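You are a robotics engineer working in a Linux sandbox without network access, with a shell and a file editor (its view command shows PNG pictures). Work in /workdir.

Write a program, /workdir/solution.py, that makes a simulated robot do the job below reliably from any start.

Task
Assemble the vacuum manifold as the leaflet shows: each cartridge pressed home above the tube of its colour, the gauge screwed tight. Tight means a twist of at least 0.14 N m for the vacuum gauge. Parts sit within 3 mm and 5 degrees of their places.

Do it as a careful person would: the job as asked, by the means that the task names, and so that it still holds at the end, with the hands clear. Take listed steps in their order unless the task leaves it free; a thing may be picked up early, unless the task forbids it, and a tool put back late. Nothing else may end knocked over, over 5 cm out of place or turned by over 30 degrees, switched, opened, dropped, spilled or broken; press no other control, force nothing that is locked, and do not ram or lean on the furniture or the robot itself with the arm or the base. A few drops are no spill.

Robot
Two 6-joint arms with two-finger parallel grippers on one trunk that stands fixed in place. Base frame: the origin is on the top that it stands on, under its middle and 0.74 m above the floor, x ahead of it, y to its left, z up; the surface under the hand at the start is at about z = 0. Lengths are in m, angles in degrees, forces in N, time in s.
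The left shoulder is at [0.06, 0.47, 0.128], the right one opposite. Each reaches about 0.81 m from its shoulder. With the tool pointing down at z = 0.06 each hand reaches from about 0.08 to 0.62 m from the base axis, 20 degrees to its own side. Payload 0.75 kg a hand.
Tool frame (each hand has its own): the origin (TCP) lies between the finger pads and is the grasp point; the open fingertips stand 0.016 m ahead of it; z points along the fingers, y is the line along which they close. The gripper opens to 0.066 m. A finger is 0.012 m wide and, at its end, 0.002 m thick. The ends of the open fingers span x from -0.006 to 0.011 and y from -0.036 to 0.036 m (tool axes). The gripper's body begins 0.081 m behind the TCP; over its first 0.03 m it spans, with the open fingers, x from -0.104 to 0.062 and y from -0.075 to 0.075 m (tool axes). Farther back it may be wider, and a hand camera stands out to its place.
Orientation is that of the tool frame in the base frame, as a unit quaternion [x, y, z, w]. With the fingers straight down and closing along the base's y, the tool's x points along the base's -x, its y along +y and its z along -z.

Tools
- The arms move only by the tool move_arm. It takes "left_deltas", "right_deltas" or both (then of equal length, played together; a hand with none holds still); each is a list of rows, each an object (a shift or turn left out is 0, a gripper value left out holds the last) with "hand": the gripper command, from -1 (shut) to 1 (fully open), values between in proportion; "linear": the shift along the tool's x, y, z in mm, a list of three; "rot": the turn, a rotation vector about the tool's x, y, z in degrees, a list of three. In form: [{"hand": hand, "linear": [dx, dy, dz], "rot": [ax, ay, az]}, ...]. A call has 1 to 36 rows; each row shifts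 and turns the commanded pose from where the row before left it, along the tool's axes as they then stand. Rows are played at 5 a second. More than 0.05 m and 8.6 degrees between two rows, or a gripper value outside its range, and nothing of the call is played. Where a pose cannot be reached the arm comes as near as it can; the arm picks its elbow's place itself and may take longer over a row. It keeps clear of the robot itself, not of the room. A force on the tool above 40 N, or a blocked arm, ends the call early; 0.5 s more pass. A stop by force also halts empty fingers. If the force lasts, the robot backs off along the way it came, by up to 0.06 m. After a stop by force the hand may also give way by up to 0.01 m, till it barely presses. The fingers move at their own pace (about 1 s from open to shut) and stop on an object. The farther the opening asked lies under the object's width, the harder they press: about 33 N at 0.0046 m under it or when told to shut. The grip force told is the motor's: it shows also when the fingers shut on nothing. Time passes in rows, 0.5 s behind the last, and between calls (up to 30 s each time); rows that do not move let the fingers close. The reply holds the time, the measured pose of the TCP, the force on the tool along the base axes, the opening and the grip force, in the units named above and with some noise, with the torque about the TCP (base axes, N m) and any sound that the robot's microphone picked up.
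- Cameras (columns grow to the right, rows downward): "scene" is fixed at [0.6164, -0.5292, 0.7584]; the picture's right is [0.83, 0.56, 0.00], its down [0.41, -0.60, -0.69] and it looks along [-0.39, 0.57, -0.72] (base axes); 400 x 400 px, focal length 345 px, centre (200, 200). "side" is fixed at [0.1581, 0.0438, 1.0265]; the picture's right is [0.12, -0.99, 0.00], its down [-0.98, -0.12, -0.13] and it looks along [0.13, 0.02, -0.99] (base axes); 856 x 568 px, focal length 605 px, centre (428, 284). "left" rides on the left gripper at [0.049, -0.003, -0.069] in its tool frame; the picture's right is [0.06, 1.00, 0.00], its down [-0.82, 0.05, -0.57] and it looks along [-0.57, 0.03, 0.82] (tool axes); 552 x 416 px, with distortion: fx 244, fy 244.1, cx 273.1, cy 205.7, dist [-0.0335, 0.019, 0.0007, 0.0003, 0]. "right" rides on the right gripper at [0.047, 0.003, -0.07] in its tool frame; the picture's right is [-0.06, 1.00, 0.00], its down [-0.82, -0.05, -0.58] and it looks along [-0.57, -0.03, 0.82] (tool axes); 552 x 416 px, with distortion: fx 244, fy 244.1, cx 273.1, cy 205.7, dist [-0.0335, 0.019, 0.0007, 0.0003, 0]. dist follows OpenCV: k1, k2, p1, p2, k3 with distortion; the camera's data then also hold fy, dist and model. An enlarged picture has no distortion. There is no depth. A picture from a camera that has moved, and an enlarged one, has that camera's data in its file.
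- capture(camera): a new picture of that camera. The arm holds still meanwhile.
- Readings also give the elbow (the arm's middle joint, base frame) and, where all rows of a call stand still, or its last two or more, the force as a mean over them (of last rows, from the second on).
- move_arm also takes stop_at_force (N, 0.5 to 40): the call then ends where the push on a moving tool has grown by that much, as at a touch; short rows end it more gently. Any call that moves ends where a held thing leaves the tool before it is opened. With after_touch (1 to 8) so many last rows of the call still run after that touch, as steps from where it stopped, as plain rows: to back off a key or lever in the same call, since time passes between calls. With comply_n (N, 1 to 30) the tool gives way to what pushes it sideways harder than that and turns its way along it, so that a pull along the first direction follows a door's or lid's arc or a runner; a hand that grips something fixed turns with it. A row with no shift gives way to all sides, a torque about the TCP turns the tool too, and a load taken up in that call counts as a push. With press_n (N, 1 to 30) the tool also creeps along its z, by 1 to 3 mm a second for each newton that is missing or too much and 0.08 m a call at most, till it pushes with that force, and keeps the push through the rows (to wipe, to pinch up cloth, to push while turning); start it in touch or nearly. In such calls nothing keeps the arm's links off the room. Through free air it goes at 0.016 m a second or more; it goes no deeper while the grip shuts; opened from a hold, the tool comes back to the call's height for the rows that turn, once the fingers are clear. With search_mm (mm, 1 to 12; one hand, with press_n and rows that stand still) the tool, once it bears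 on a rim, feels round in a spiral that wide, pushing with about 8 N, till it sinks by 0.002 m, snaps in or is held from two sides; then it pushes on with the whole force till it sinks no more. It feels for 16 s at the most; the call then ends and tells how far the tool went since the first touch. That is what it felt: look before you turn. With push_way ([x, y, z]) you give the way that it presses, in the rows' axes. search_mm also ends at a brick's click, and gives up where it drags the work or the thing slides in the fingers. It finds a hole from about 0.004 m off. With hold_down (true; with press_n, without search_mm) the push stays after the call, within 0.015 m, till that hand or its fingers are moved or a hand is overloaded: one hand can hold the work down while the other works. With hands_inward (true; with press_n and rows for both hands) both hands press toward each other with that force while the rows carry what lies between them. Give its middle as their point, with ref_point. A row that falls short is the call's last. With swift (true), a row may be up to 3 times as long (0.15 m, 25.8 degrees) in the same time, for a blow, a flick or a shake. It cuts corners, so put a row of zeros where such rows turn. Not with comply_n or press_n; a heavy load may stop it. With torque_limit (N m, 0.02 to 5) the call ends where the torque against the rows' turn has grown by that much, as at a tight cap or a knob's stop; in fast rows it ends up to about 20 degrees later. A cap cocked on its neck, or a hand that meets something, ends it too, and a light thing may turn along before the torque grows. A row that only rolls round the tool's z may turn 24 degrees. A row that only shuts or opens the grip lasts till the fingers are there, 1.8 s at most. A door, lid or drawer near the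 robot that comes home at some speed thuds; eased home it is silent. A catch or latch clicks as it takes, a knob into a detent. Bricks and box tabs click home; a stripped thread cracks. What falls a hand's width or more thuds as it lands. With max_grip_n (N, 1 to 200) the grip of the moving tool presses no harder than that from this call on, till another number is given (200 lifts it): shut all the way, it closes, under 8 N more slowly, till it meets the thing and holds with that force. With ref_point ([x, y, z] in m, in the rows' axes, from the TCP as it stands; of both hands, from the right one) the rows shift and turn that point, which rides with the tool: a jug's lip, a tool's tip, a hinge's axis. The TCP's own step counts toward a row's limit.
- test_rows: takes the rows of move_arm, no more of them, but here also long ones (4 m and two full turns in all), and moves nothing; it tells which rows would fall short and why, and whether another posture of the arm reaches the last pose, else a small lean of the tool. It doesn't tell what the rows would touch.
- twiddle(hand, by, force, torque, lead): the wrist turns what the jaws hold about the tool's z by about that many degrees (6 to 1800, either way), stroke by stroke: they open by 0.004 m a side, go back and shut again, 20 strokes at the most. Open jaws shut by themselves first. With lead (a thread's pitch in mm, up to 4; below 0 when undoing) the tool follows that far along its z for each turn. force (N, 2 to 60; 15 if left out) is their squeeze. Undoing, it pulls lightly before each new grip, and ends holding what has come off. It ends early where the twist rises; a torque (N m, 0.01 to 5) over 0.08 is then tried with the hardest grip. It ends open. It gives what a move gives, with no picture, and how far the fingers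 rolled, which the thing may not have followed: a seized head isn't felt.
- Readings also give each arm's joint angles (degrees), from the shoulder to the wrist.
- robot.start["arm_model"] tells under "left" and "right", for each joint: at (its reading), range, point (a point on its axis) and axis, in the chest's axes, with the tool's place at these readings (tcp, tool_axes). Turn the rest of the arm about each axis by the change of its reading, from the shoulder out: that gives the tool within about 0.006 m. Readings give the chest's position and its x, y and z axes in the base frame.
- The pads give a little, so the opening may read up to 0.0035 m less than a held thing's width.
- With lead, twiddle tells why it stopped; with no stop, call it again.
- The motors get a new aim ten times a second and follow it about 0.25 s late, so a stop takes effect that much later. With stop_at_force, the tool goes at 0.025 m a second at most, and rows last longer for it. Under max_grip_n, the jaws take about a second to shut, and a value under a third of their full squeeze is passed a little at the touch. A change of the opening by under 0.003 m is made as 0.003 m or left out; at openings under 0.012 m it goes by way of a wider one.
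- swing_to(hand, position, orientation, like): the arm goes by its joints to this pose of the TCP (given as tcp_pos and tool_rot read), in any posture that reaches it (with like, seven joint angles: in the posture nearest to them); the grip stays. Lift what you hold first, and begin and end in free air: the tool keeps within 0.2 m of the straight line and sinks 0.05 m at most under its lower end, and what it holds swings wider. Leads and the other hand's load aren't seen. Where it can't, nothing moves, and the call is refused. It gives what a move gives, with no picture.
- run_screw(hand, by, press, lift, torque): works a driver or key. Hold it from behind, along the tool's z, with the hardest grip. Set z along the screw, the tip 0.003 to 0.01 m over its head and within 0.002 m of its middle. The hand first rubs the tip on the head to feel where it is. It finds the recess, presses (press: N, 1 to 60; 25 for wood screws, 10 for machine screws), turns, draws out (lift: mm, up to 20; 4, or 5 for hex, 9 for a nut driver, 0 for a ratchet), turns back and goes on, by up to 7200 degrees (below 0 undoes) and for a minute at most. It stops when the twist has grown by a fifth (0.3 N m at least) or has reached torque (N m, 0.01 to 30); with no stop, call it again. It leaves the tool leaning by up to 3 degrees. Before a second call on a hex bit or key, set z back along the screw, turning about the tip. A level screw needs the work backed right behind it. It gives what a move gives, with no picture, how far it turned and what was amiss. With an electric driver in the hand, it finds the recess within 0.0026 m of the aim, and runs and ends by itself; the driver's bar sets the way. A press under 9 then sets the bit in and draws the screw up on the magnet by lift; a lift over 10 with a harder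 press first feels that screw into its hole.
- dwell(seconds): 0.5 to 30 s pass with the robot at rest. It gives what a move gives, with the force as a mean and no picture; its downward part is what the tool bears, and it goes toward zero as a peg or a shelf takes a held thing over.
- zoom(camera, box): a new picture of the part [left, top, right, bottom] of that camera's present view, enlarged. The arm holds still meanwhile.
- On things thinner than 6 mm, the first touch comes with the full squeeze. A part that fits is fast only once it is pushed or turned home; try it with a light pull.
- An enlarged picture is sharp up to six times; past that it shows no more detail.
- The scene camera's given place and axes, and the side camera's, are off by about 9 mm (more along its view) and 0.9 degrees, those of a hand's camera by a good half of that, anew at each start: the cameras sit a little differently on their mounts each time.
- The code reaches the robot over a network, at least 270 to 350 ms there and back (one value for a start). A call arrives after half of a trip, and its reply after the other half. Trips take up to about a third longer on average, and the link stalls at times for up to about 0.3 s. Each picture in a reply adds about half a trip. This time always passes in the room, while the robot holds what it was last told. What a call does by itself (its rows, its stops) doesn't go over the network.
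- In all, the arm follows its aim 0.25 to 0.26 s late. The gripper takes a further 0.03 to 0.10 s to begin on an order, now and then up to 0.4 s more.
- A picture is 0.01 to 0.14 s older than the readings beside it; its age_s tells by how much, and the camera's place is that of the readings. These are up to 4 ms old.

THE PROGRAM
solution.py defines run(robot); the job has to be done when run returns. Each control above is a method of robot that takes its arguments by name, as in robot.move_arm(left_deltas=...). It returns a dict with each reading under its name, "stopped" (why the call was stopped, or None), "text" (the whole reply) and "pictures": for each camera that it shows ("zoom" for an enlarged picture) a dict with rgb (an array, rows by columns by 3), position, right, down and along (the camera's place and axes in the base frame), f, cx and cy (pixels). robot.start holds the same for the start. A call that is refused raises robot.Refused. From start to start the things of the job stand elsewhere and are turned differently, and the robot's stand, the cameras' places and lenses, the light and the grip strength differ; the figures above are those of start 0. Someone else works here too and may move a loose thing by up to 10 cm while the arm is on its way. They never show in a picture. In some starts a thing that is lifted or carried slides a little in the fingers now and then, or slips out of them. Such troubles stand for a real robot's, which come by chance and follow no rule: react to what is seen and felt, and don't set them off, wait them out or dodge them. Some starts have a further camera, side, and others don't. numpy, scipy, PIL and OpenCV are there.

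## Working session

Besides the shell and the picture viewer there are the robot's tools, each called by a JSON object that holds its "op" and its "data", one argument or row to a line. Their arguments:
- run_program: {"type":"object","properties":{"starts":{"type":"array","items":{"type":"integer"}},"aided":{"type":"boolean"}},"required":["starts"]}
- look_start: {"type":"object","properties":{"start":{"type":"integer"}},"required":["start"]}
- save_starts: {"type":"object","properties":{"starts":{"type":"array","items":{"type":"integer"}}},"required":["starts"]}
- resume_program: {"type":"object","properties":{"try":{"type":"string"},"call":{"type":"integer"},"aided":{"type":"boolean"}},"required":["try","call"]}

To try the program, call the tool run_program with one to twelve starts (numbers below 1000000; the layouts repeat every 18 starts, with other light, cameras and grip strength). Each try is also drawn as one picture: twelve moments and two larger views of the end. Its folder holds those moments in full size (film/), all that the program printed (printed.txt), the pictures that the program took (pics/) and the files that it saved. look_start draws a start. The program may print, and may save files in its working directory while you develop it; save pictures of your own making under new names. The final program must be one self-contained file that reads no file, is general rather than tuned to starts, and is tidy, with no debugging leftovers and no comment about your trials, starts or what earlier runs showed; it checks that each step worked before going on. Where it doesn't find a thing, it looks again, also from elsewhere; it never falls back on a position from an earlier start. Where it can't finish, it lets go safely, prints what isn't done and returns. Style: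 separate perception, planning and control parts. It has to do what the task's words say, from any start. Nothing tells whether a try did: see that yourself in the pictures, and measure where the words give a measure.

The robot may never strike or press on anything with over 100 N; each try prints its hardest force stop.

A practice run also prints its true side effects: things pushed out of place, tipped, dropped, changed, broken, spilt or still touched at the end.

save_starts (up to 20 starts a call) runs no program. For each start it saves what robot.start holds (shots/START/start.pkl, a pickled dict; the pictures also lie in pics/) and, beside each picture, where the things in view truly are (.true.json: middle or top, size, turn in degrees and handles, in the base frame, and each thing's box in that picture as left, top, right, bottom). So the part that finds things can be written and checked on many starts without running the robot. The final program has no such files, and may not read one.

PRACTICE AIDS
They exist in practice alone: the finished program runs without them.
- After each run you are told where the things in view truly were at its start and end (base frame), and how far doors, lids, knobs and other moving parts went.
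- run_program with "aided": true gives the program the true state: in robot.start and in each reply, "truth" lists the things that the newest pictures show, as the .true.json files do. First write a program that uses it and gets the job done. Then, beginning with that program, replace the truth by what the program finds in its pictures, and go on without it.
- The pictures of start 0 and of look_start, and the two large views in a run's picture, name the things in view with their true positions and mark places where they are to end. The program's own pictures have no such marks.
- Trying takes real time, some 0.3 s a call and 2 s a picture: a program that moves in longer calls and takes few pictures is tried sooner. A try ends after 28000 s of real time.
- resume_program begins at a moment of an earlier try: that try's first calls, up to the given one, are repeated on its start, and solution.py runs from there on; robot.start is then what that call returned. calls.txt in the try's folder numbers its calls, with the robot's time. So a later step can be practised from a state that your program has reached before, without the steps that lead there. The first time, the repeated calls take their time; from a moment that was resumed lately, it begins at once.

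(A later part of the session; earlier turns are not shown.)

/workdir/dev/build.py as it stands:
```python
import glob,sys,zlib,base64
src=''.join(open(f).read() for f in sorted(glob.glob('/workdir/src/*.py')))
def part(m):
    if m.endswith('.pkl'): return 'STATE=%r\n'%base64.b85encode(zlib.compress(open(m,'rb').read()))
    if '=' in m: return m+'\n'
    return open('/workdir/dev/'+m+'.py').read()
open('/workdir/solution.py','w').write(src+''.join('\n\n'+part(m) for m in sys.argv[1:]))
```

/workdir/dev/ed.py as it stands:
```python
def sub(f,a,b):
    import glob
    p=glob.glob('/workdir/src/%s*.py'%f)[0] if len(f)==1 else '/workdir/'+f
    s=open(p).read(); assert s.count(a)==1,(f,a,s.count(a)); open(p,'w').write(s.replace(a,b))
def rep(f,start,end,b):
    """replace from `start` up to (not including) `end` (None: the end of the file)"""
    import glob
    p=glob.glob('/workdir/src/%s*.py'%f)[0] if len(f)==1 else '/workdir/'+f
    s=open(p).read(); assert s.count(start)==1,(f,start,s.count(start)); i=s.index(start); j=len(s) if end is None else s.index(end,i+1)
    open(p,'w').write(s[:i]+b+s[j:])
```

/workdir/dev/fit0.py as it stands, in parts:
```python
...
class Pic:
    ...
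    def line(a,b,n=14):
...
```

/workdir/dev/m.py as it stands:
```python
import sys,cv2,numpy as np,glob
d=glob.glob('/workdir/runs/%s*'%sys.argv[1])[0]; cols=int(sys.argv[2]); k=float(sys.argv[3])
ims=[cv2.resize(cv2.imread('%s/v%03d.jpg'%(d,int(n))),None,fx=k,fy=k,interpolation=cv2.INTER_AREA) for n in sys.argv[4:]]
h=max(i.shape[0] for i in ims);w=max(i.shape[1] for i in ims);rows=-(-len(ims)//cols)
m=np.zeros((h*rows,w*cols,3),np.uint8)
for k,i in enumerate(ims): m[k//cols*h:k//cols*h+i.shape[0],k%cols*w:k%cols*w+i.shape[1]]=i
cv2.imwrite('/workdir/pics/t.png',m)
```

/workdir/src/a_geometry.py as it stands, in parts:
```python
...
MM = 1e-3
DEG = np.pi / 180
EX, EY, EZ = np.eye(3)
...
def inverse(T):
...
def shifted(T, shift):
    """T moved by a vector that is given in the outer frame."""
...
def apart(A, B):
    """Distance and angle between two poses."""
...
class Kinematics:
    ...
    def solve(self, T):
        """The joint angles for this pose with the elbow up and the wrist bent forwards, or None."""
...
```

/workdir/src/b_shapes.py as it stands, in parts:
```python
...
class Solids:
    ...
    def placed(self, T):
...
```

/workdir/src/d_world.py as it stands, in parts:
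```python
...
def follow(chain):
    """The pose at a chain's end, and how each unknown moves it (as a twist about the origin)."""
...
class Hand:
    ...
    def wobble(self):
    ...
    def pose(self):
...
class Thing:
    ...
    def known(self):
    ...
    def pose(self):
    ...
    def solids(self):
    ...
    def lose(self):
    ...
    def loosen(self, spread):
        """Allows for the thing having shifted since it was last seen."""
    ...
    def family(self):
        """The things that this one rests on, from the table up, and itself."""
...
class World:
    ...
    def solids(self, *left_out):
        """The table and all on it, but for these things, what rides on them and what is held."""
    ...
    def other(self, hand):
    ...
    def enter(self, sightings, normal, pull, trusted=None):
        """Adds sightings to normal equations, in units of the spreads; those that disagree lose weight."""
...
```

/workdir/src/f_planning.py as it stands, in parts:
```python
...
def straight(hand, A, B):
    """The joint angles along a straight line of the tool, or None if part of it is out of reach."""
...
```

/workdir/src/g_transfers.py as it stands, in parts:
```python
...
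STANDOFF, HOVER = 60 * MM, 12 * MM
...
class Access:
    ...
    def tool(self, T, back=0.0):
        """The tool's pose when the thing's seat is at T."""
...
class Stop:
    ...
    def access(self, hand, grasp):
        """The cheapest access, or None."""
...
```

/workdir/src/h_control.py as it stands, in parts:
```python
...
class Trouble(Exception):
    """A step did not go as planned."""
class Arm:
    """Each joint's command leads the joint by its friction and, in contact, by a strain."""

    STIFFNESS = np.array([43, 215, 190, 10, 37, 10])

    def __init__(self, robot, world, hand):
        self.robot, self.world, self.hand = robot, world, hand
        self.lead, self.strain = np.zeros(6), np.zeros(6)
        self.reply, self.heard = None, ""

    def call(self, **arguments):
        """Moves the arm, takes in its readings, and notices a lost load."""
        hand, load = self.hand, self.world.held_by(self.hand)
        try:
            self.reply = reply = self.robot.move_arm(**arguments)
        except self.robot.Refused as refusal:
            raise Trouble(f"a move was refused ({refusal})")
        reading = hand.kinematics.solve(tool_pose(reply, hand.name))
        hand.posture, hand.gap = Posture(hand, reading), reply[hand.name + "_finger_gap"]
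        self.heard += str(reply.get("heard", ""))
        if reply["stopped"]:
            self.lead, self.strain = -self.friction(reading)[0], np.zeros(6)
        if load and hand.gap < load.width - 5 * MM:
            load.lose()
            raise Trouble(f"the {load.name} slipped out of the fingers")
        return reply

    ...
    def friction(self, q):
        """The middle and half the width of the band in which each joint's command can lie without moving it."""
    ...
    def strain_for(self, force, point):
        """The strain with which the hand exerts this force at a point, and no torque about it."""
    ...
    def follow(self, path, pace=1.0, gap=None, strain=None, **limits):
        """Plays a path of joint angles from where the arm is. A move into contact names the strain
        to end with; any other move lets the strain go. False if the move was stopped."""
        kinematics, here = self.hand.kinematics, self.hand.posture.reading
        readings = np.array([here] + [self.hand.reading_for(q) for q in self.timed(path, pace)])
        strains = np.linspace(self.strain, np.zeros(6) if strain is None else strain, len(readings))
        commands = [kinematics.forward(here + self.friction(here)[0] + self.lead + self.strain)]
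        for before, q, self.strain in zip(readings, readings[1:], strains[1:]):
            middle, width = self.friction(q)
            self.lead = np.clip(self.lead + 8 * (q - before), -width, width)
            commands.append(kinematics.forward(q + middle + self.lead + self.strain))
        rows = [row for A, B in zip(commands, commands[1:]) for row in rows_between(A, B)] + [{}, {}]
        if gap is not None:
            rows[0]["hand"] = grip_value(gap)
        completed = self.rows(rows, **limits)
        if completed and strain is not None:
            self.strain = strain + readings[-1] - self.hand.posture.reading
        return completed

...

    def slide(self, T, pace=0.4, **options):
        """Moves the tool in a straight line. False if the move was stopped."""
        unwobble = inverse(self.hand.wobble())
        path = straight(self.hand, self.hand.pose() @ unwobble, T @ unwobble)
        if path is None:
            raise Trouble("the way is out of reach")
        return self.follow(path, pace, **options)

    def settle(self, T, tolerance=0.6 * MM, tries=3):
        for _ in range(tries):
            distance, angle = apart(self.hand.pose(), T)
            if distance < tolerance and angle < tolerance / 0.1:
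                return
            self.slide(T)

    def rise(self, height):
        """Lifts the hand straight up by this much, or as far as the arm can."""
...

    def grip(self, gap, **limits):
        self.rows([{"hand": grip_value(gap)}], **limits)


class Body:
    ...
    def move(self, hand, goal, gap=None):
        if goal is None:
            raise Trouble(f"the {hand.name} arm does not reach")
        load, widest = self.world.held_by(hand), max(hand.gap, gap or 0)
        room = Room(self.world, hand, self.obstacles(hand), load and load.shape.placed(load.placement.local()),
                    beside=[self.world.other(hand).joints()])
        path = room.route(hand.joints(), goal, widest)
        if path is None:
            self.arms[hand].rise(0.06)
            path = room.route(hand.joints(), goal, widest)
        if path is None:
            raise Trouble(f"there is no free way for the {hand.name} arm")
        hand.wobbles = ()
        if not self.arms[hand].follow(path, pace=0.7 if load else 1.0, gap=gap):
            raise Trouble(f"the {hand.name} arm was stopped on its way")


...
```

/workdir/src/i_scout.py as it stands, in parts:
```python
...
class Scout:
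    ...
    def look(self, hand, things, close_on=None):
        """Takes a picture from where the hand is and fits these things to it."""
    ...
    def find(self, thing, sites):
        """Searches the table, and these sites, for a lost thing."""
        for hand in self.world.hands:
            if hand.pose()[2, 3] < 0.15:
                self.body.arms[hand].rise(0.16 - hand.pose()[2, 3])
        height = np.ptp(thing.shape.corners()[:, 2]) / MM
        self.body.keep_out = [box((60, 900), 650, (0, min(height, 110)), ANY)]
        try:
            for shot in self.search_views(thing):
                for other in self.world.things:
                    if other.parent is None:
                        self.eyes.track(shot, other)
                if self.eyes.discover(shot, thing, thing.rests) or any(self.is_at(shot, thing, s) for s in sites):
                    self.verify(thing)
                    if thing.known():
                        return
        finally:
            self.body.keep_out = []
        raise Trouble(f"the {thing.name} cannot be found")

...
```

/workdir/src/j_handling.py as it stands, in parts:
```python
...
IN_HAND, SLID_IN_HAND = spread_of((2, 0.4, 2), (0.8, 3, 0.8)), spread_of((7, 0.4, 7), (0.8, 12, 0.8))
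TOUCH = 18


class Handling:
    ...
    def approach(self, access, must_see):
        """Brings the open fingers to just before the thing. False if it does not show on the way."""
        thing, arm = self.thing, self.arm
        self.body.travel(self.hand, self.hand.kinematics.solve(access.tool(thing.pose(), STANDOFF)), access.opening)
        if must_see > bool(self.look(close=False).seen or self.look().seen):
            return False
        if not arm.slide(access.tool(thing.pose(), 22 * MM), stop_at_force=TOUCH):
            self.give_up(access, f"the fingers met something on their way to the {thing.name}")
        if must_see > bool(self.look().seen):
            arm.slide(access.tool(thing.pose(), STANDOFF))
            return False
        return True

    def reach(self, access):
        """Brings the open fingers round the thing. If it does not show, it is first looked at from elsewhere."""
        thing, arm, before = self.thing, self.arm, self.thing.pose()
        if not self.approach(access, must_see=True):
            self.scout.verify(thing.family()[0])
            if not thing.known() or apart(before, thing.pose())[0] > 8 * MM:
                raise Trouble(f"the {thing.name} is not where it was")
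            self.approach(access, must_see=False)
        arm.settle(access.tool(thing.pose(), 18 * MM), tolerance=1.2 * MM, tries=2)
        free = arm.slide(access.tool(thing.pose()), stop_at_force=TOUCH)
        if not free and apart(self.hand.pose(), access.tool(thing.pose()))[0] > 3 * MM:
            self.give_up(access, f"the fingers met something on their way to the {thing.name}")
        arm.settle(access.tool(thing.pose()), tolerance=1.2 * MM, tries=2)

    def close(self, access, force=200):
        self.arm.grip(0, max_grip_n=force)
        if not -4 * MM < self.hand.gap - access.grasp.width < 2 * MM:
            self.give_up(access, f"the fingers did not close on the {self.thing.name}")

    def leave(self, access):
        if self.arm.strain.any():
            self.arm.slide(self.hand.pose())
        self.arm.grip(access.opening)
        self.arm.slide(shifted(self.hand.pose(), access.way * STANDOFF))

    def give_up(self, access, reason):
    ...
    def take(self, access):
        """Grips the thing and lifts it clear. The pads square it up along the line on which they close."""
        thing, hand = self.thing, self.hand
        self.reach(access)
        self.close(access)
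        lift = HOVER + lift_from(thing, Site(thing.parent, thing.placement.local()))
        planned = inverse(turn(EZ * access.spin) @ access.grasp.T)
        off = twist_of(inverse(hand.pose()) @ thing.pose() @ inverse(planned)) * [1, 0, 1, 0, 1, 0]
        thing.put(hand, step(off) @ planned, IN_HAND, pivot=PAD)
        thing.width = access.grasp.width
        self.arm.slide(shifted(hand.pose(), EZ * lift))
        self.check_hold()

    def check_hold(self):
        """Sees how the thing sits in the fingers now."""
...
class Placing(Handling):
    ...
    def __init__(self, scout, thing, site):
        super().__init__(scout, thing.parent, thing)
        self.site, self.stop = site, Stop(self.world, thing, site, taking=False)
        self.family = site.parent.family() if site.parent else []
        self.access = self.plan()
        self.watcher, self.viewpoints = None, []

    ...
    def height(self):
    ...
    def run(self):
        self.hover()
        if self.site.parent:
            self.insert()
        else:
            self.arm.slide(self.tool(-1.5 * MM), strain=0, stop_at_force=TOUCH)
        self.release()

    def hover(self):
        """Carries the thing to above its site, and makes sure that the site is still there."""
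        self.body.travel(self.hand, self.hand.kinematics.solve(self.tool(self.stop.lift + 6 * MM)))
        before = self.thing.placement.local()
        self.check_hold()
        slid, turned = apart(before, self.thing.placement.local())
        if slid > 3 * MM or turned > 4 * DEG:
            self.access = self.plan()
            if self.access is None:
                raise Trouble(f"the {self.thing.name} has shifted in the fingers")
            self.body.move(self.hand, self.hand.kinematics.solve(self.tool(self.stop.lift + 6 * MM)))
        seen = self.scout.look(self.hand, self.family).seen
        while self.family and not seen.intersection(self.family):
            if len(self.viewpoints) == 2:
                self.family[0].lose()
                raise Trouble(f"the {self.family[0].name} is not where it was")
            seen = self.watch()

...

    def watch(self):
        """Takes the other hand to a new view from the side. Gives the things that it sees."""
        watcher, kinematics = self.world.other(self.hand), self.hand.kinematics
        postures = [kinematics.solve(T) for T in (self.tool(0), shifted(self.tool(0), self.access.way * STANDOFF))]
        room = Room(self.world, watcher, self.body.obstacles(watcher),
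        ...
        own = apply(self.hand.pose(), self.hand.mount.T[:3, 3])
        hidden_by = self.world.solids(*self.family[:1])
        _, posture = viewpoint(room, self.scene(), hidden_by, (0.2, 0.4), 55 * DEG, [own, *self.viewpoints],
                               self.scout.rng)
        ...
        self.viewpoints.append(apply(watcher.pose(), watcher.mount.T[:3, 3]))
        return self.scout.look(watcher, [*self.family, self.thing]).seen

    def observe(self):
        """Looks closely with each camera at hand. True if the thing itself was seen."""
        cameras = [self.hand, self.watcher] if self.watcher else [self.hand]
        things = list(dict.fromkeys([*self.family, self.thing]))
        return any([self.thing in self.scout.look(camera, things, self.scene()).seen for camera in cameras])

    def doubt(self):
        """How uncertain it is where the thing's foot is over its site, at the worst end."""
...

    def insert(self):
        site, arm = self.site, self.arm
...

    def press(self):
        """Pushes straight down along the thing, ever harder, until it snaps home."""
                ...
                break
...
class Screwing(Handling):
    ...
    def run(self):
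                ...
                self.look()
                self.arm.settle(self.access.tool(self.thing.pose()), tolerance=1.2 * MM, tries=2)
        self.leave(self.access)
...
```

View /workdir/pics/t.png

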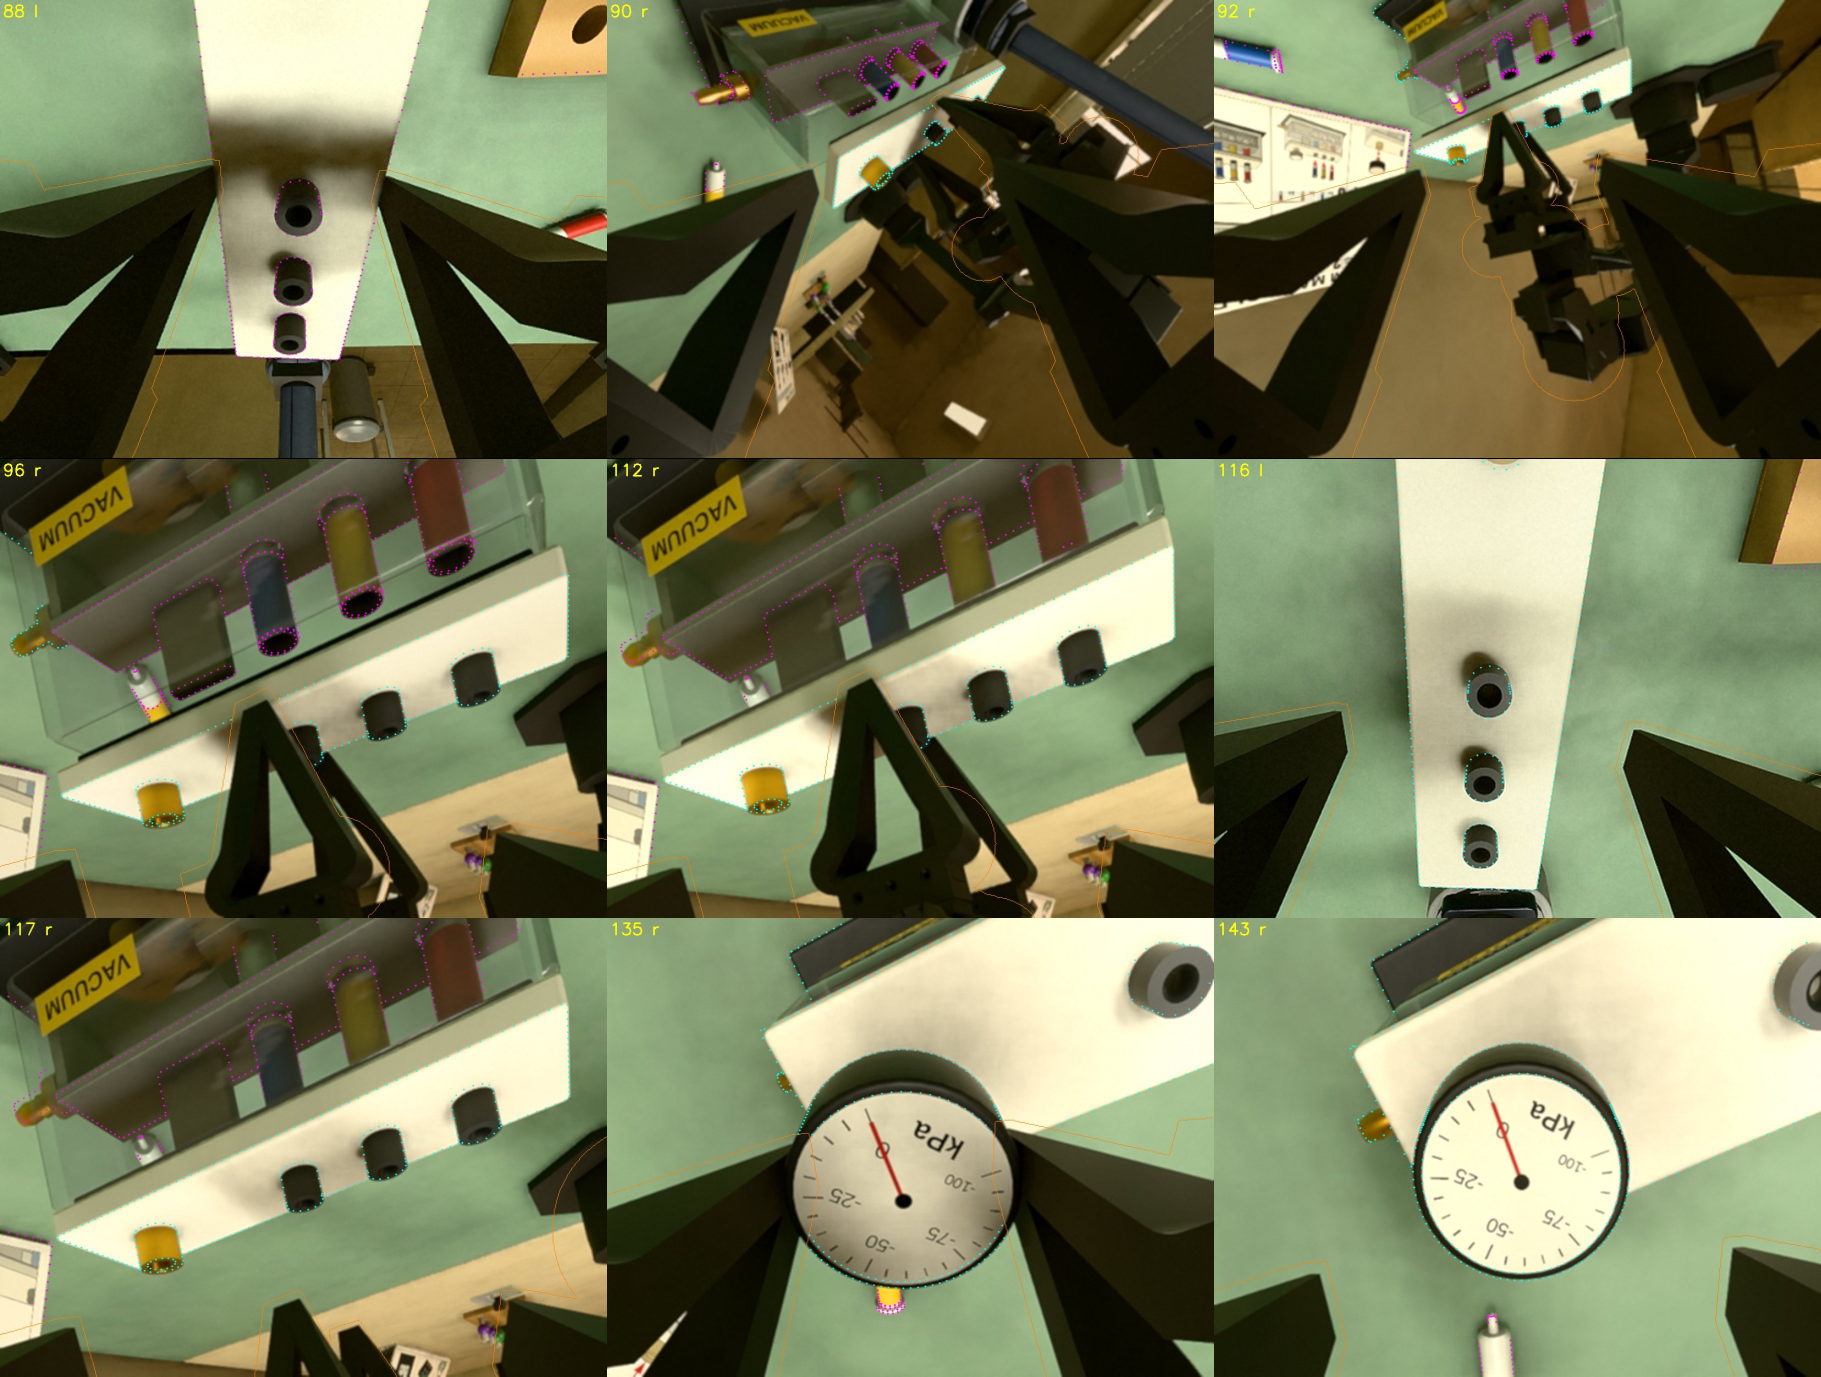

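```bash
cd /workdir; python3 - <<'E'
exec(open('dev/ed.py').read())
sub('h','''        self.lead, self.strain = np.zeros(6), np.zeros(6)
        self.reply''','''        self.lead, self.strain, self.scatter = np.zeros((3, 6))
        self.reply''')
sub('h','''    """Each joint's command leads the joint by its friction and, in contact, by a strain."""
''','''    """Each joint's command leads the joint by its friction and, in contact, by a strain. Where the
    arm comes to rest also scatters, so only a part of each miss is put down to the command."""
''')
sub('h','''            self.lead, self.strain = -self.friction(reading)[0], np.zeros(6)
''','''            self.lead, self.strain, self.scatter = -self.friction(reading)[0], np.zeros(6), np.zeros(6)
''')
sub('h','self.friction(here)[0] + self.lead + self.strain)]','self.friction(here)[0] + self.lead + self.strain - self.scatter)]')
sub('h','''        if completed and strain is not None:
            self.strain = strain + readings[-1] - self.hand.posture.reading
''','''        if completed:
            miss = self.hand.posture.reading - readings[-1]
            self.strain, self.scatter = (self.strain, 0.4 * miss) if strain is None else (strain - miss, 0 * miss)
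''')
rep('h','    def settle(','    def grip(','''    def settle(self, T, tolerance, slack):
        """Corrects the tool's place until it is within the tolerance sideways and within the slack in height."""
        for _ in range(3):
            miss, angle = self.hand.pose()[:3, 3] - T[:3, 3], apart(self.hand.pose(), T)[1]
            if np.linalg.norm(miss[:2]) < tolerance and abs(miss[2]) < slack and angle < 1 * DEG:
                return
            self.slide(T)

    def back_off(self, shift):
        """Shifts the hand in a straight line by this much, or as far as the arm can."""
        for share in (1, 0.8, 0.6, 0.4, 0.2):
            T = shifted(self.hand.pose(), shift * share)
            if self.line_to(T) is not None and self.hand.kinematics.solve(T)[2] > 22 * DEG:
                self.slide(T)
                return

''')
rep('h','    def slide(','    def settle(','''    def line_to(self, T):
        unwobble = inverse(self.hand.wobble())
        return straight(self.hand, self.hand.pose() @ unwobble, T @ unwobble)

    def slide(self, T, pace=0.4, **options):
        """Moves the tool in a straight line. False if the move was stopped."""
        path = self.line_to(T)
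        if path is None:
            raise Trouble("the way is out of reach")
        return self.follow(path, pace, **options)

''')
sub('h','self.arms[hand].rise(0.06)','self.arms[hand].back_off(0.06 * EZ)')
sub('i','.rise(0.16 - hand.pose()[2, 3])','.back_off(EZ * (0.16 - hand.pose()[2, 3]))')
sub('j','TOUCH = 18\n','')
sub('j','''        if not arm.slide(access.tool(thing.pose(), 22 * MM), stop_at_force=TOUCH):
            self.give_up(access, f"the fingers met something on their way to the {thing.name}")
''','''        arm.slide(access.tool(thing.pose(), 22 * MM))
''')
rep('j','        arm.settle(access.tool(thing.pose(), 18 * MM)','    def close(','''        arm.settle(access.tool(thing.pose(), 20 * MM), 1.6 * MM, 6 * MM)
        arm.slide(access.tool(thing.pose()), pace=0.2)
        arm.settle(access.tool(thing.pose()), 1.6 * MM, 1.8 * MM)
        if apart(self.hand.pose(), access.tool(thing.pose()))[0] > 4 * MM:
            self.give_up(access, f"the fingers met something on their way to the {thing.name}")

''')
sub('j','self.arm.slide(shifted(self.hand.pose(), access.way * STANDOFF))','self.arm.back_off(access.way * STANDOFF)')
sub('j','self.arm.slide(shifted(hand.pose(), EZ * lift))','self.arm.back_off(EZ * (lift + 3 * MM))')
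sub('j','''        self.family = site.parent.family() if site.parent else []
''','''        self.landmarks = [] if site.parent is None else site.parent.family() + [
            other for other in self.world.things if other.known() and other.parent is site.parent]
''')
sub('j','''            self.arm.slide(self.tool(-1.5 * MM), strain=0, stop_at_force=TOUCH)
''','''            self.lower()
''')
rep('j','        seen = self.scout.look(self.hand, self.family).seen','    def watch(','''        seen = self.scout.look(self.hand, self.landmarks).seen
        while self.landmarks and not seen.intersection(self.landmarks):
            if len(self.viewpoints) == 3:
                self.landmarks[0].lose()
                raise Trouble(f"the {self.landmarks[0].name} is not where it was")
            seen = self.watch()

    def scene(self):
        """The thing where it is, and where it will enter."""
        if self.site.parent and not self.thing.is_round:
            return self.thing.solids() + self.site.parent.solids()
        return self.thing.solids() + self.thing.shape.placed(shifted(self.site.pose(), EZ * (self.site.depth - 0.015)))

''')
sub('j','self.world.solids(*self.family[:1])','self.world.solids(*self.landmarks[:1])')
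sub('j','[*self.family, self.thing]).seen\n\n    def observe','[*self.landmarks, self.thing]).seen\n\n    def observe')
sub('j','things = list(dict.fromkeys([*self.family, self.thing]))','things = [*self.landmarks, self.thing]')
rep('j','    def insert(self):','    def press(','''    def lower(self):
        """Lowers the thing to where it is let go; if that is its seat, till it bears on it."""
        self.arm.slide(self.tool(self.access.height), pace=0.2, strain=0)
        if self.access.height == 0:
            self.arm.slide(self.tool(0), strain=self.arm.strain_for(-3 * EZ, self.site.pose()[:3, 3]))

    def insert(self):
        site, arm, above = self.site, self.arm, self.site.depth + 7 * MM
        for attempt in range(6):
            if self.height() + self.access.height > above + 15 * MM:
                arm.settle(self.tool(self.height() + self.access.height), 2 * MM, 5 * MM)
            arm.slide(self.tool(above))
            self.observe()
            if (self.doubt() > 0.45 * MM or site.snaps or attempt) and len(self.viewpoints) <= attempt // 2:
                self.watch()
                self.observe()
            arm.settle(self.tool(above - 2 * MM), 1.1 * MM, 4 * MM)
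            arm.heard = ""
            self.lower()
            self.thing.loosen(IN_HAND)
            self.observe()
            if self.height() < min(0.6 * site.depth, 12 * MM):
                return self.press() if site.snaps else None
            arm.back_off(EZ * (above - self.height() - self.access.height))
            self.check_hold()
        raise Trouble(f"the {self.thing.name} does not go in")

''')
sub('j','self.arm.settle(self.access.tool(self.thing.pose()), tolerance=1.2 * MM, tries=2)','self.arm.settle(self.access.tool(self.thing.pose()), 1.6 * MM, 2.5 * MM)')
E
python3 dev/build.py harness runs/022_start4/state_gauge.pkl; grep -n ' 143\| 198' runs/022_start4/calls.txt | head -3; wc -l runs/022_start4/calls.txt
```

```text
211 runs/022_start4/calls.txt
```

{"op": "resume_program", "data": {
  "try": "022_start4",
  "call": 198,
  "aided": true
}}

```text
start 4: the program ran to its end; ended at 742 s after 141 calls; force stops 0; side effects: none; picture: runs/023_start4/film.png
truly, at the start (base frame, m): manifold tank middle [0.22, -0.005, 0.053], turned -5.0 degrees; collection rack middle [0.268, 0.396, 0.042], turned 36.0 degrees; manifold lid middle [0.112, 0.268, 0.016], turned 93.0 degrees; red collection tube middle [0.265, -0.225, 0.042], turned -90.0 degrees; yellow collection tube middle [0.265, -0.275, 0.042], turned -90.0 degrees; blue collection tube middle [0.265, -0.175, 0.042], turned -90.0 degrees; vacuum gauge middle [0.295, -0.33, 0.04], turned -90.0 degrees; red cartridge middle [0.102, -0.263, 0.009], turned 122.0 degrees; yellow cartridge middle [0.36, 0.116, 0.009], turned -30.0 degrees; blue cartridge middle [0.442, -0.121, 0.009], turned -65.0 degrees; cartridge stand middle [0.295, -0.255, 0.016], turned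 -90.0 degrees; leaflet middle [0.615, -0.055, 0.133], turned -85.0 degrees
truly, at the end (base frame, m): manifold tank middle [0.219, -0.007, 0.053], turned -5.0 degrees; collection rack middle [0.207, -0.005, 0.056], turned -5.0 degrees; manifold lid middle [0.209, -0.007, 0.116], turned -5.0 degrees; red collection tube middle [0.138, 0.001, 0.057], turned -52.0 degrees; yellow collection tube middle [0.173, -0.001, 0.057], turned -65.0 degrees; blue collection tube middle [0.207, -0.004, 0.057], turned -67.0 degrees; vacuum gauge middle [0.279, -0.013, 0.14], turned -54.0 degrees; red cartridge middle [0.142, 0.0, 0.157], turned -29.0 degrees; yellow cartridge middle [0.175, -0.004, 0.157], turned 47.0 degrees; blue cartridge middle [0.209, -0.007, 0.157], turned -17.0 degrees; cartridge stand middle [0.294, -0.255, 0.016], turned -90.0 degrees; top plate middle [0.275, 0.865, 0.014], turned -84.0 degrees; glassware stand middle [0.165, -0.88, 0.017], turned -90.0 degrees
```

```bash
cd /workdir; cat > dev/n.sh <<'E'
#!/bin/bash
# n.sh RUN [from] [to]: the notes without good sightings
grep -vE ' see .* q0\.[6-9]' /workdir/runs/$1*/notes.txt | cut -c1-200 | awk -v a=${2:-0} -v b=${3:-99999} '$1>=a && $1<=b || $1!~/^[0-9]+$/'
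E
chmod +x dev/n.sh; dev/n.sh 023
```

```text
  0 STATE gauge
  0 SCREW right t=411 lean 0 stroke 180
  3   slide 34: off [-0.1 -0.1 -3.4] 0.4° F [ 9.3 18.4  5.1]
  4   r see gauge q0.57 n196 moved [-0.4 -0.  -0.3] [ 0.  -0.3 -0. ]
  5   slide 19: off [-0.7 -0.2 -0.8] 0.4° F [ 6.4 16.2  3.5]
  6   grip 0 -> 40.7 16.9
  7   turn 180: 180 tq [-0.08, 0.04, 0.04] [0.277, -0.011, 0.146] z[0.126, 0.165] yaw126.0 tilt1 [0.22, -0.006, 0.053] z[0.0, 0.106] yaw-5.0 tilt0
  8   grip 56 -> 55.5 0.0
  9   turn -180: 180 tq [-0.23, 0.09, 0.0] [0.278, -0.011, 0.144] z[0.125, 0.163] yaw127.0 tilt0 [0.22, -0.006, 0.053] z[0.0, 0.106] yaw-5.0 tilt0
 10   r see gauge q0.56 n195 moved [-0.7 -0.4 -1.1] [ 0.1 -0.8 -0. ]
 11   grip 0 -> 40.3 18.1
 12   turn 180: 180 tq [-0.01, -0.19, 0.06] [0.277, -0.011, 0.145] z[0.125, 0.164] yaw-53.0 tilt0 [0.22, -0.006, 0.053] z[0.0, 0.106] yaw-5.0 tilt0
 13   grip 56 -> 56.2 0.1
 14   turn -180: 180 tq [-0.02, -0.13, 0.0] [0.278, -0.011, 0.143] z[0.124, 0.162] yaw-53.0 tilt0 [0.22, -0.006, 0.053] z[0.0, 0.106] yaw-5.0 tilt0
 15   r see gauge q0.58 n195 moved [-0.2  0.1 -0.5] [-0.  -0.1  0. ]
 16   slide 6: off [ 1.3  0.4 -1.7] 0.2° F [1.7 2.8 3. ]
 17   grip 0 -> 40.7 17.2
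 18   turn 180: 179 tq [-0.51, 0.21, 0.02] [0.278, -0.01, 0.143] z[0.124, 0.162] yaw128.0 tilt0 [0.22, -0.006, 0.053] z[0.0, 0.106] yaw-5.0 tilt0
 19   grip 56 -> 55.5 0.0
 20   turn -179: 179 tq [0.0, 0.08, -0.02] [0.278, -0.01, 0.143] z[0.124, 0.162] yaw128.0 tilt0 [0.22, -0.006, 0.053] z[0.0, 0.106] yaw-5.0 tilt0
 21   r see gauge q0.55 n195 moved [-0.1  0.3  0. ] [ 0.1  0.  -0. ]
 22   slide 6: off [-1.2 -0.8 -0.1] 0.6° F [ 1.1  2.7 -4.9]
 23   grip 0 -> 40.7 17.7
 24   turn 180: 180 tq [0.3, -0.35, 0.05] [0.278, -0.011, 0.142] z[0.123, 0.161] yaw-52.0 tilt0 [0.22, -0.006, 0.053] z[0.0, 0.106] yaw-5.0 tilt0
 25   grip 56 -> 55.5 0.0
 26   turn -180: 180 tq [-0.24, 0.16, -0.08] [0.278, -0.011, 0.142] z[0.123, 0.161] yaw-52.0 tilt0 [0.22, -0.006, 0.053] z[0.0, 0.106] yaw-5.0 tilt0
 27   r see gauge q0.57 n195 moved [-0.1 -0.6 -0.3] [ 0.3 -0.2  0. ]
 28   slide 4: off [0.  0.5 2.9] 0.4° F [3.1 6.  4.3]
 29   slide 3: off [-0.7  1.1 -0.3] 0.2° F [-1.3 -1.6  2.5]
 30   grip 0 -> 40.7 18.0
 31   turn 180: 180 tq [0.15, 0.05, 0.04] [0.278, -0.011, 0.141] z[0.122, 0.16] yaw128.0 tilt0 [0.22, -0.006, 0.053] z[0.0, 0.106] yaw-5.0 tilt0
 32   grip 56 -> 55.5 0.1
 33   turn -180: 180 tq [-0.2, 0.03, 0.0] [0.278, -0.011, 0.141] z[0.122, 0.16] yaw128.0 tilt0 [0.22, -0.006, 0.053] z[0.0, 0.106] yaw-5.0 tilt0
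 34   r see gauge q0.55 n195 moved [-0.   0.4  0.4] [-0.  -0.1  0. ]
 35   slide 4: off [-0.7  0.9  0.7] 0.3° F [ 1.1  3.4 -4.7]
 36   grip 0 -> 40.3 17.6
 37    STOPPED: stopped in row 26 (right hand): the torque grew by the amount asked; the commanded pose is now the measured on
 37   turn 180: 170 tq [0.16, -0.12, -0.27] [0.278, -0.011, 0.141] z[0.121, 0.16] yaw-42.0 tilt1 [0.22, -0.006, 0.053] z[0.0, 0.106] yaw-5.0 tilt0
 38   grip 56 -> 56.2 0.0
 39   turn -170: 170 tq [-0.25, 0.02, -0.01] [0.278, -0.011, 0.14] z[0.121, 0.159] yaw-43.0 tilt0 [0.22, -0.006, 0.053] z[0.0, 0.106] yaw-5.0 tilt0
 40   r see lid q0.56 n107 moved [-0.1 -0.6 -0. ] [0.  0.1 0.2]
 40   r see gauge q0.57 n195 moved [-0.1  0.2 -0. ] [ 0.  -0.1 -0. ]
 41   slide 3: off [ 0.1 -1.  -1.6] 0.3° F [4.5 9.5 1.6]
 42   grip 0 -> 40.7 32.9
 43   turn 18: 14 tq [-0.31, 0.12, 0.65] [0.277, -0.013, 0.14] z[0.121, 0.159] yaw-55.0 tilt0 [0.219, -0.007, 0.053] z[0.0, 0.106] yaw-5.0 tilt0
 44   grip 56 -> 56.6 0.1
 45   grip 56 -> 56.6 0.1
 46   slide 60: off [-0.1 -1.2  8. ] 2.1° F [ -5.9 -15.   -7.5]
 48 SCREWED True [68.8  0.3 20.5] [  0.    0.2 -50. ] [0.277, -0.013, 0.14] z[0.121, 0.159] yaw-55.0 tilt0 [0.219, -0.007, 0.053] z[0.0, 0.106] yaw-5.0 tilt0
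 48 STATE tight
 48 TAKE right red cartridge t=559 lean 75 open 38 cost 0.0
 51   slide 40: off [ 2.2 -1.6  1.3] 0.7° F [1.2 0.2 5. ]
 53   slide 5: off [ 0.7 -1.2 -0.2] 0.2° F [-0.9 -5.4 -0.1]
 54   slide 20: off [1.3 2.  0.3] 0.3° F [ 0.9 -0.2  4.3]
 55   slide 2: off [ 0.6 -0.1  0.1] 0.4° F [ 1.3  7.2 -4.7]
 56   grip 0 -> 14.1 33.0
 57   slide 35: off [-0.8 -1.7 -1.5] 0.6° F [-1.   1.  -6.3]
 58 PUT red cartridge on lid t=579 h 0 open 29 cost 0.4
 64   slide 10: off [ 0.4 -1.1  3.1] 0.2° F [1.9 1.2 3.6]
 65   foot [ 0.8 -1.4 19. ] tilt [ 0.2 -0.2] doubt 0.56 [0.142, -0.001, 0.178] z[0.142, 0.213] yaw-29.0 tilt0
 65   WATCH
 69   foot [ 1.7 -2.3 20.2] tilt [ 0.6 -0.2] doubt 0.25 [0.142, -0.001, 0.176] z[0.14, 0.211] yaw-29.0 tilt0
 70   slide 7: off [-0.1  0.1  0.5] 0.1° F [-0.8 -1.9  2.5]
 71   slide 14: off [0.2 0.7 7.8] 0.6° F [ 0.1 -3.3  9.4]
 72    HEARD snap
 72   slide 8: off [-1.5 -0.7 -0.5] 1.9° F [ 1.1  3.4 11.3]
 74   foot [ 0.4 -1.4  0.1] tilt [-1.3 -0.1] doubt 0.42 [0.139, 0.0, 0.157] z[0.121, 0.192] yaw-29.0 tilt2
 75   slide 2: off [ 0.3 -0.7  0.1] 0.4° F [-1.6 -3.8  1.7]
 76   grip 29 -> 29.6 0.0
 77   slide 60: off [-2.2  1.7 -1. ] 0.4° F [ 4.4  5.1 -3.8]
 79   foot [-0.1  0.5  0.3] tilt [ 0.6 -0.1] doubt 0.37 [0.14, 0.001, 0.157] z[0.121, 0.192] yaw-29.0 tilt0
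 79 PLACED red cartridge [-0.1  0.5  0.3] tilt [ 0.6 -0.1] [0.14, 0.001, 0.157] z[0.121, 0.192] yaw-29.0 tilt0
 79 STATE red_cartridge
 79 TAKE left yellow cartridge t=615 lean 60 open 38 cost 0.1
 83   slide 40: off [ 0.8 -0.7  0.5] 0.5° F [ 1.9 -0.4  5. ]
 85   slide 23: off [-1.7  1.5 -1.6] 0.8° F [-4.2  4.4  1.9]
 86   slide 3: off [-0.7 -0.5 -1.4] 0.2° F [ 3.7 -1.2 -4. ]
 87   grip 0 -> 14.1 32.8
 88   slide 35: off [ 1.2 -0.5 -1.1] 0.6° F [ 1.3 -0.7 -6.2]
 89 PUT yellow cartridge on lid t=637 h 0 open 29 cost 0.2
 93   slide 13: off [-0.3  1.2  1.2] 0.4° F [ 0.5 -0.9  3.6]
 94   foot [-0.1  1.5 17.2] tilt [ 0.1 -0.2] doubt 0.44 [0.174, -0.001, 0.174] z[0.139, 0.21] yaw47.0 tilt0
 94   WATCH
 98   foot [ 0.3  1.9 18. ] tilt [ 0.2 -0.3] doubt 0.22 [0.174, -0.001, 0.173] z[0.137, 0.208] yaw47.0 tilt0
 99   slide 4: off [ 0.3  0.3 -0.6] 0.1° F [0.7 0.5 3.7]
100   slide 13: off [ 0.7 -0.5  6.2] 0.8° F [2.4 0.3 9.5]
101    HEARD snap
101   slide 6: off [-0.5 -0.3  0.6] 1.4° F [ 0.1 -1.9 12.6]
103   r MISS lid q0.42 n89
103   foot [0.8 0.3 1.4] tilt [-0.9  0.4] doubt 0.33 [0.174, -0.003, 0.156] z[0.121, 0.192] yaw46.0 tilt1
104   slide 1: off [ 0.6  0.2 -0.2] 0.2° F [-1.8  1.2  2.5]
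105   grip 29 -> 30.0 0.0
106   slide 60: off [ 0.5 -1.  -0.2] 0.2° F [-7.8  7.7 -1.6]
108   r MISS lid q0.30 n89
108   foot [0.9 0.5 1.6] tilt [0.5 0.1] doubt 0.27 [0.175, -0.003, 0.157] z[0.121, 0.192] yaw47.0 tilt0
108 PLACED yellow cartridge [0.9 0.5 1.6] tilt [0.5 0.1] [0.175, -0.003, 0.157] z[0.121, 0.192] yaw47.0 tilt0
108 STATE yellow_cartridge
108 TAKE right blue cartridge t=669 lean -60 open 38 cost 0.1
112   slide 40: off [ 0.5  1.3 -1.5] 0.3° F [12.3 17.7 -2.6]
114   slide 2: off [ 0.2  0.5 -0.8] 0.3° F [ 8.1 12.7 -2.7]
115   slide 19: off [0.8 0.2 0.4] 0.2° F [11.8 17.  -2.2]
116   grip 0 -> 14.1 32.8
117   slide 35: off [-0.4 -0.1 -0.2] 0.4° F [ 1.8  3.8 -6.3]
118 PUT blue cartridge on lid t=692 h 0 open 29 cost 0.2
121   r MISS blue cartridge q0.43 n122
121   r MISS blue cartridge q0.29 n114
122   r see yellow cartridge q0.57 n25 moved [-0.2 -0.8  0.2] [ 0.2 -0.1 -0.1]
123   slide 11: off [-1.3  0.   1.2] 0.2° F [0.7 0.2 3.2]
124   r see gauge q0.53 n19 moved [ 0.6 -0.  -0.1] [ 0.1 -0.   0. ]
124   r MISS blue cartridge q0.42 n119
124   foot [-1.3 -0.7 17.1] tilt [ 0.1 -0.2] doubt 3.33 [0.209, -0.009, 0.173] z[0.137, 0.209] yaw-18.0 tilt2
124   WATCH
127   r MISS lid q0.17 n72
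127   r MISS red cartridge q0.40 n29
127   r MISS yellow cartridge q0.30 n30
127   r MISS gauge q0.10 n19
127   r see blue cartridge q0.50 n117 moved [-0.9  0.7  0.8] [-0.3 -0.4 -0. ]
128   l see blue cartridge q0.53 n169 moved [ 0.3 -0.2 -0.3] [-0.3  0.3  0. ]
128   foot [-0.6 -1.5 17. ] tilt [ 2.2 -0.1] doubt 0.40 [0.209, -0.009, 0.172] z[0.136, 0.208] yaw-18.0 tilt2
129   slide 3: off [ 1.2  0.  -2.9] 0.2° F [ 4.   4.9 -2.8]
130   slide 3: off [ 1.  -0.  -1.3] 0.3° F [ 5.2  5.7 -3.3]
131   slide 13: off [-0.2 -0.3  6.4] 0.5° F [3.4 1.3 9.2]
132    HEARD snap
132   slide 6: off [-1.8 -0.5  0.2] 2.3° F [ 1.1  4.6 10.2]
133   r MISS lid q0.48 n74
133   r see gauge q0.54 n47 moved [ 0.3  0.2 -0.1] [0.1 0.  0.1]
133   r see blue cartridge q0.52 n116 moved [-1.9  0.8  0.1] [0.3 0.5 0. ]
134   l MISS lid q0.30 n68
134   l MISS red cartridge q0.40 n53
134   l MISS yellow cartridge q0.30 n169
134   l MISS gauge q0.26 n90
134   l MISS blue cartridge q0.63 n156
134   foot [-2.3  1.1  0.4] tilt [-1.2 -1.1] doubt 1.10 [0.207, -0.008, 0.157] z[0.121, 0.193] yaw-16.0 tilt2
135   slide 4: off [-1.7  0.4  0.7] 0.8° F [-1.7  0.9 -1.1]
136   grip 29 -> 30.0 0.1
137   slide 60: off [-2.6 -1.   1.2] 0.4° F [-9.4 -9.  -2.8]
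138   r MISS yellow cartridge q0.44 n96
138   r see gauge q0.59 n79 moved [0.2 0.2 0.3] [-0.2 -0.2  0. ]
139   l MISS lid q0.08 n66
139   l MISS red cartridge q0.16 n50
139   l MISS yellow cartridge q0.20 n175
139   l MISS gauge q0.14 n106
139   l MISS blue cartridge q0.74 n184
139   foot [-2.2  1.3  0.3] tilt [ 0.2 -1. ] doubt 1.05 [0.209, -0.007, 0.157] z[0.121, 0.192] yaw-17.0 tilt1
139 PLACED blue cartridge [-2.2  1.3  0.3] tilt [ 0.2 -1. ] [0.209, -0.007, 0.157] z[0.121, 0.192] yaw-17.0 tilt1
139 STATE blue_cartridge
141 END t=742
```

```bash
cd /workdir; python3 dev/m.py 023 3 0.55 121 124 126 127 128 134 69 94 108; python3 - <<'E'
import pickle
d=pickle.load(open('runs/023_start4/log.pkl','rb'))
for i in (123,124,125,127):
    n,kw,r=d['log'][i-1]; print(i,n,{k:v for k,v in r.items() if k in('left_tcp_pos','right_tcp_pos','right_tool_rot','time_s')},[{k:v for k,v in p.items() if k!='rgb'} for p in r['pictures'].values()])
E
```

```text
123 move_arm {'time_s': 705.0, 'left_tcp_pos': [0.2787, 0.5356, 0.2831], 'right_tcp_pos': [0.2075, -0.0043, 0.1869], 'right_tool_rot': [0.849, -0.197, -0.476, -0.119]} []
124 zoom {} [{'position': array([ 0.2825, -0.0448,  0.1812]), 'right': array([-0.4734, -0.8801,  0.0368]), 'down': array([0.0738, 0.002 , 0.9973]), 'along': array([-0.8777,  0.4748,  0.0639]), 'f': 414.9, 'cx': 293.4, 'cy': 355.9, 'age_s': 0.024}]
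125 move_arm {'time_s': 711.1, 'left_tcp_pos': [0.168, 0.0855, 0.2542], 'right_tcp_pos': [0.2077, -0.0047, 0.1853], 'right_tool_rot': [0.849, -0.198, -0.476, -0.117]} []
127 zoom {} [{'position': array([ 0.2825, -0.045 ,  0.1796]), 'right': array([-0.4749, -0.8792,  0.0409]), 'down': array([0.076 , 0.0054, 0.9971]), 'along': array([-0.8768,  0.4766,  0.0643]), 'f': 401.1, 'cx': 293.7, 'cy': 344.3, 'age_s': 0.035}]
```

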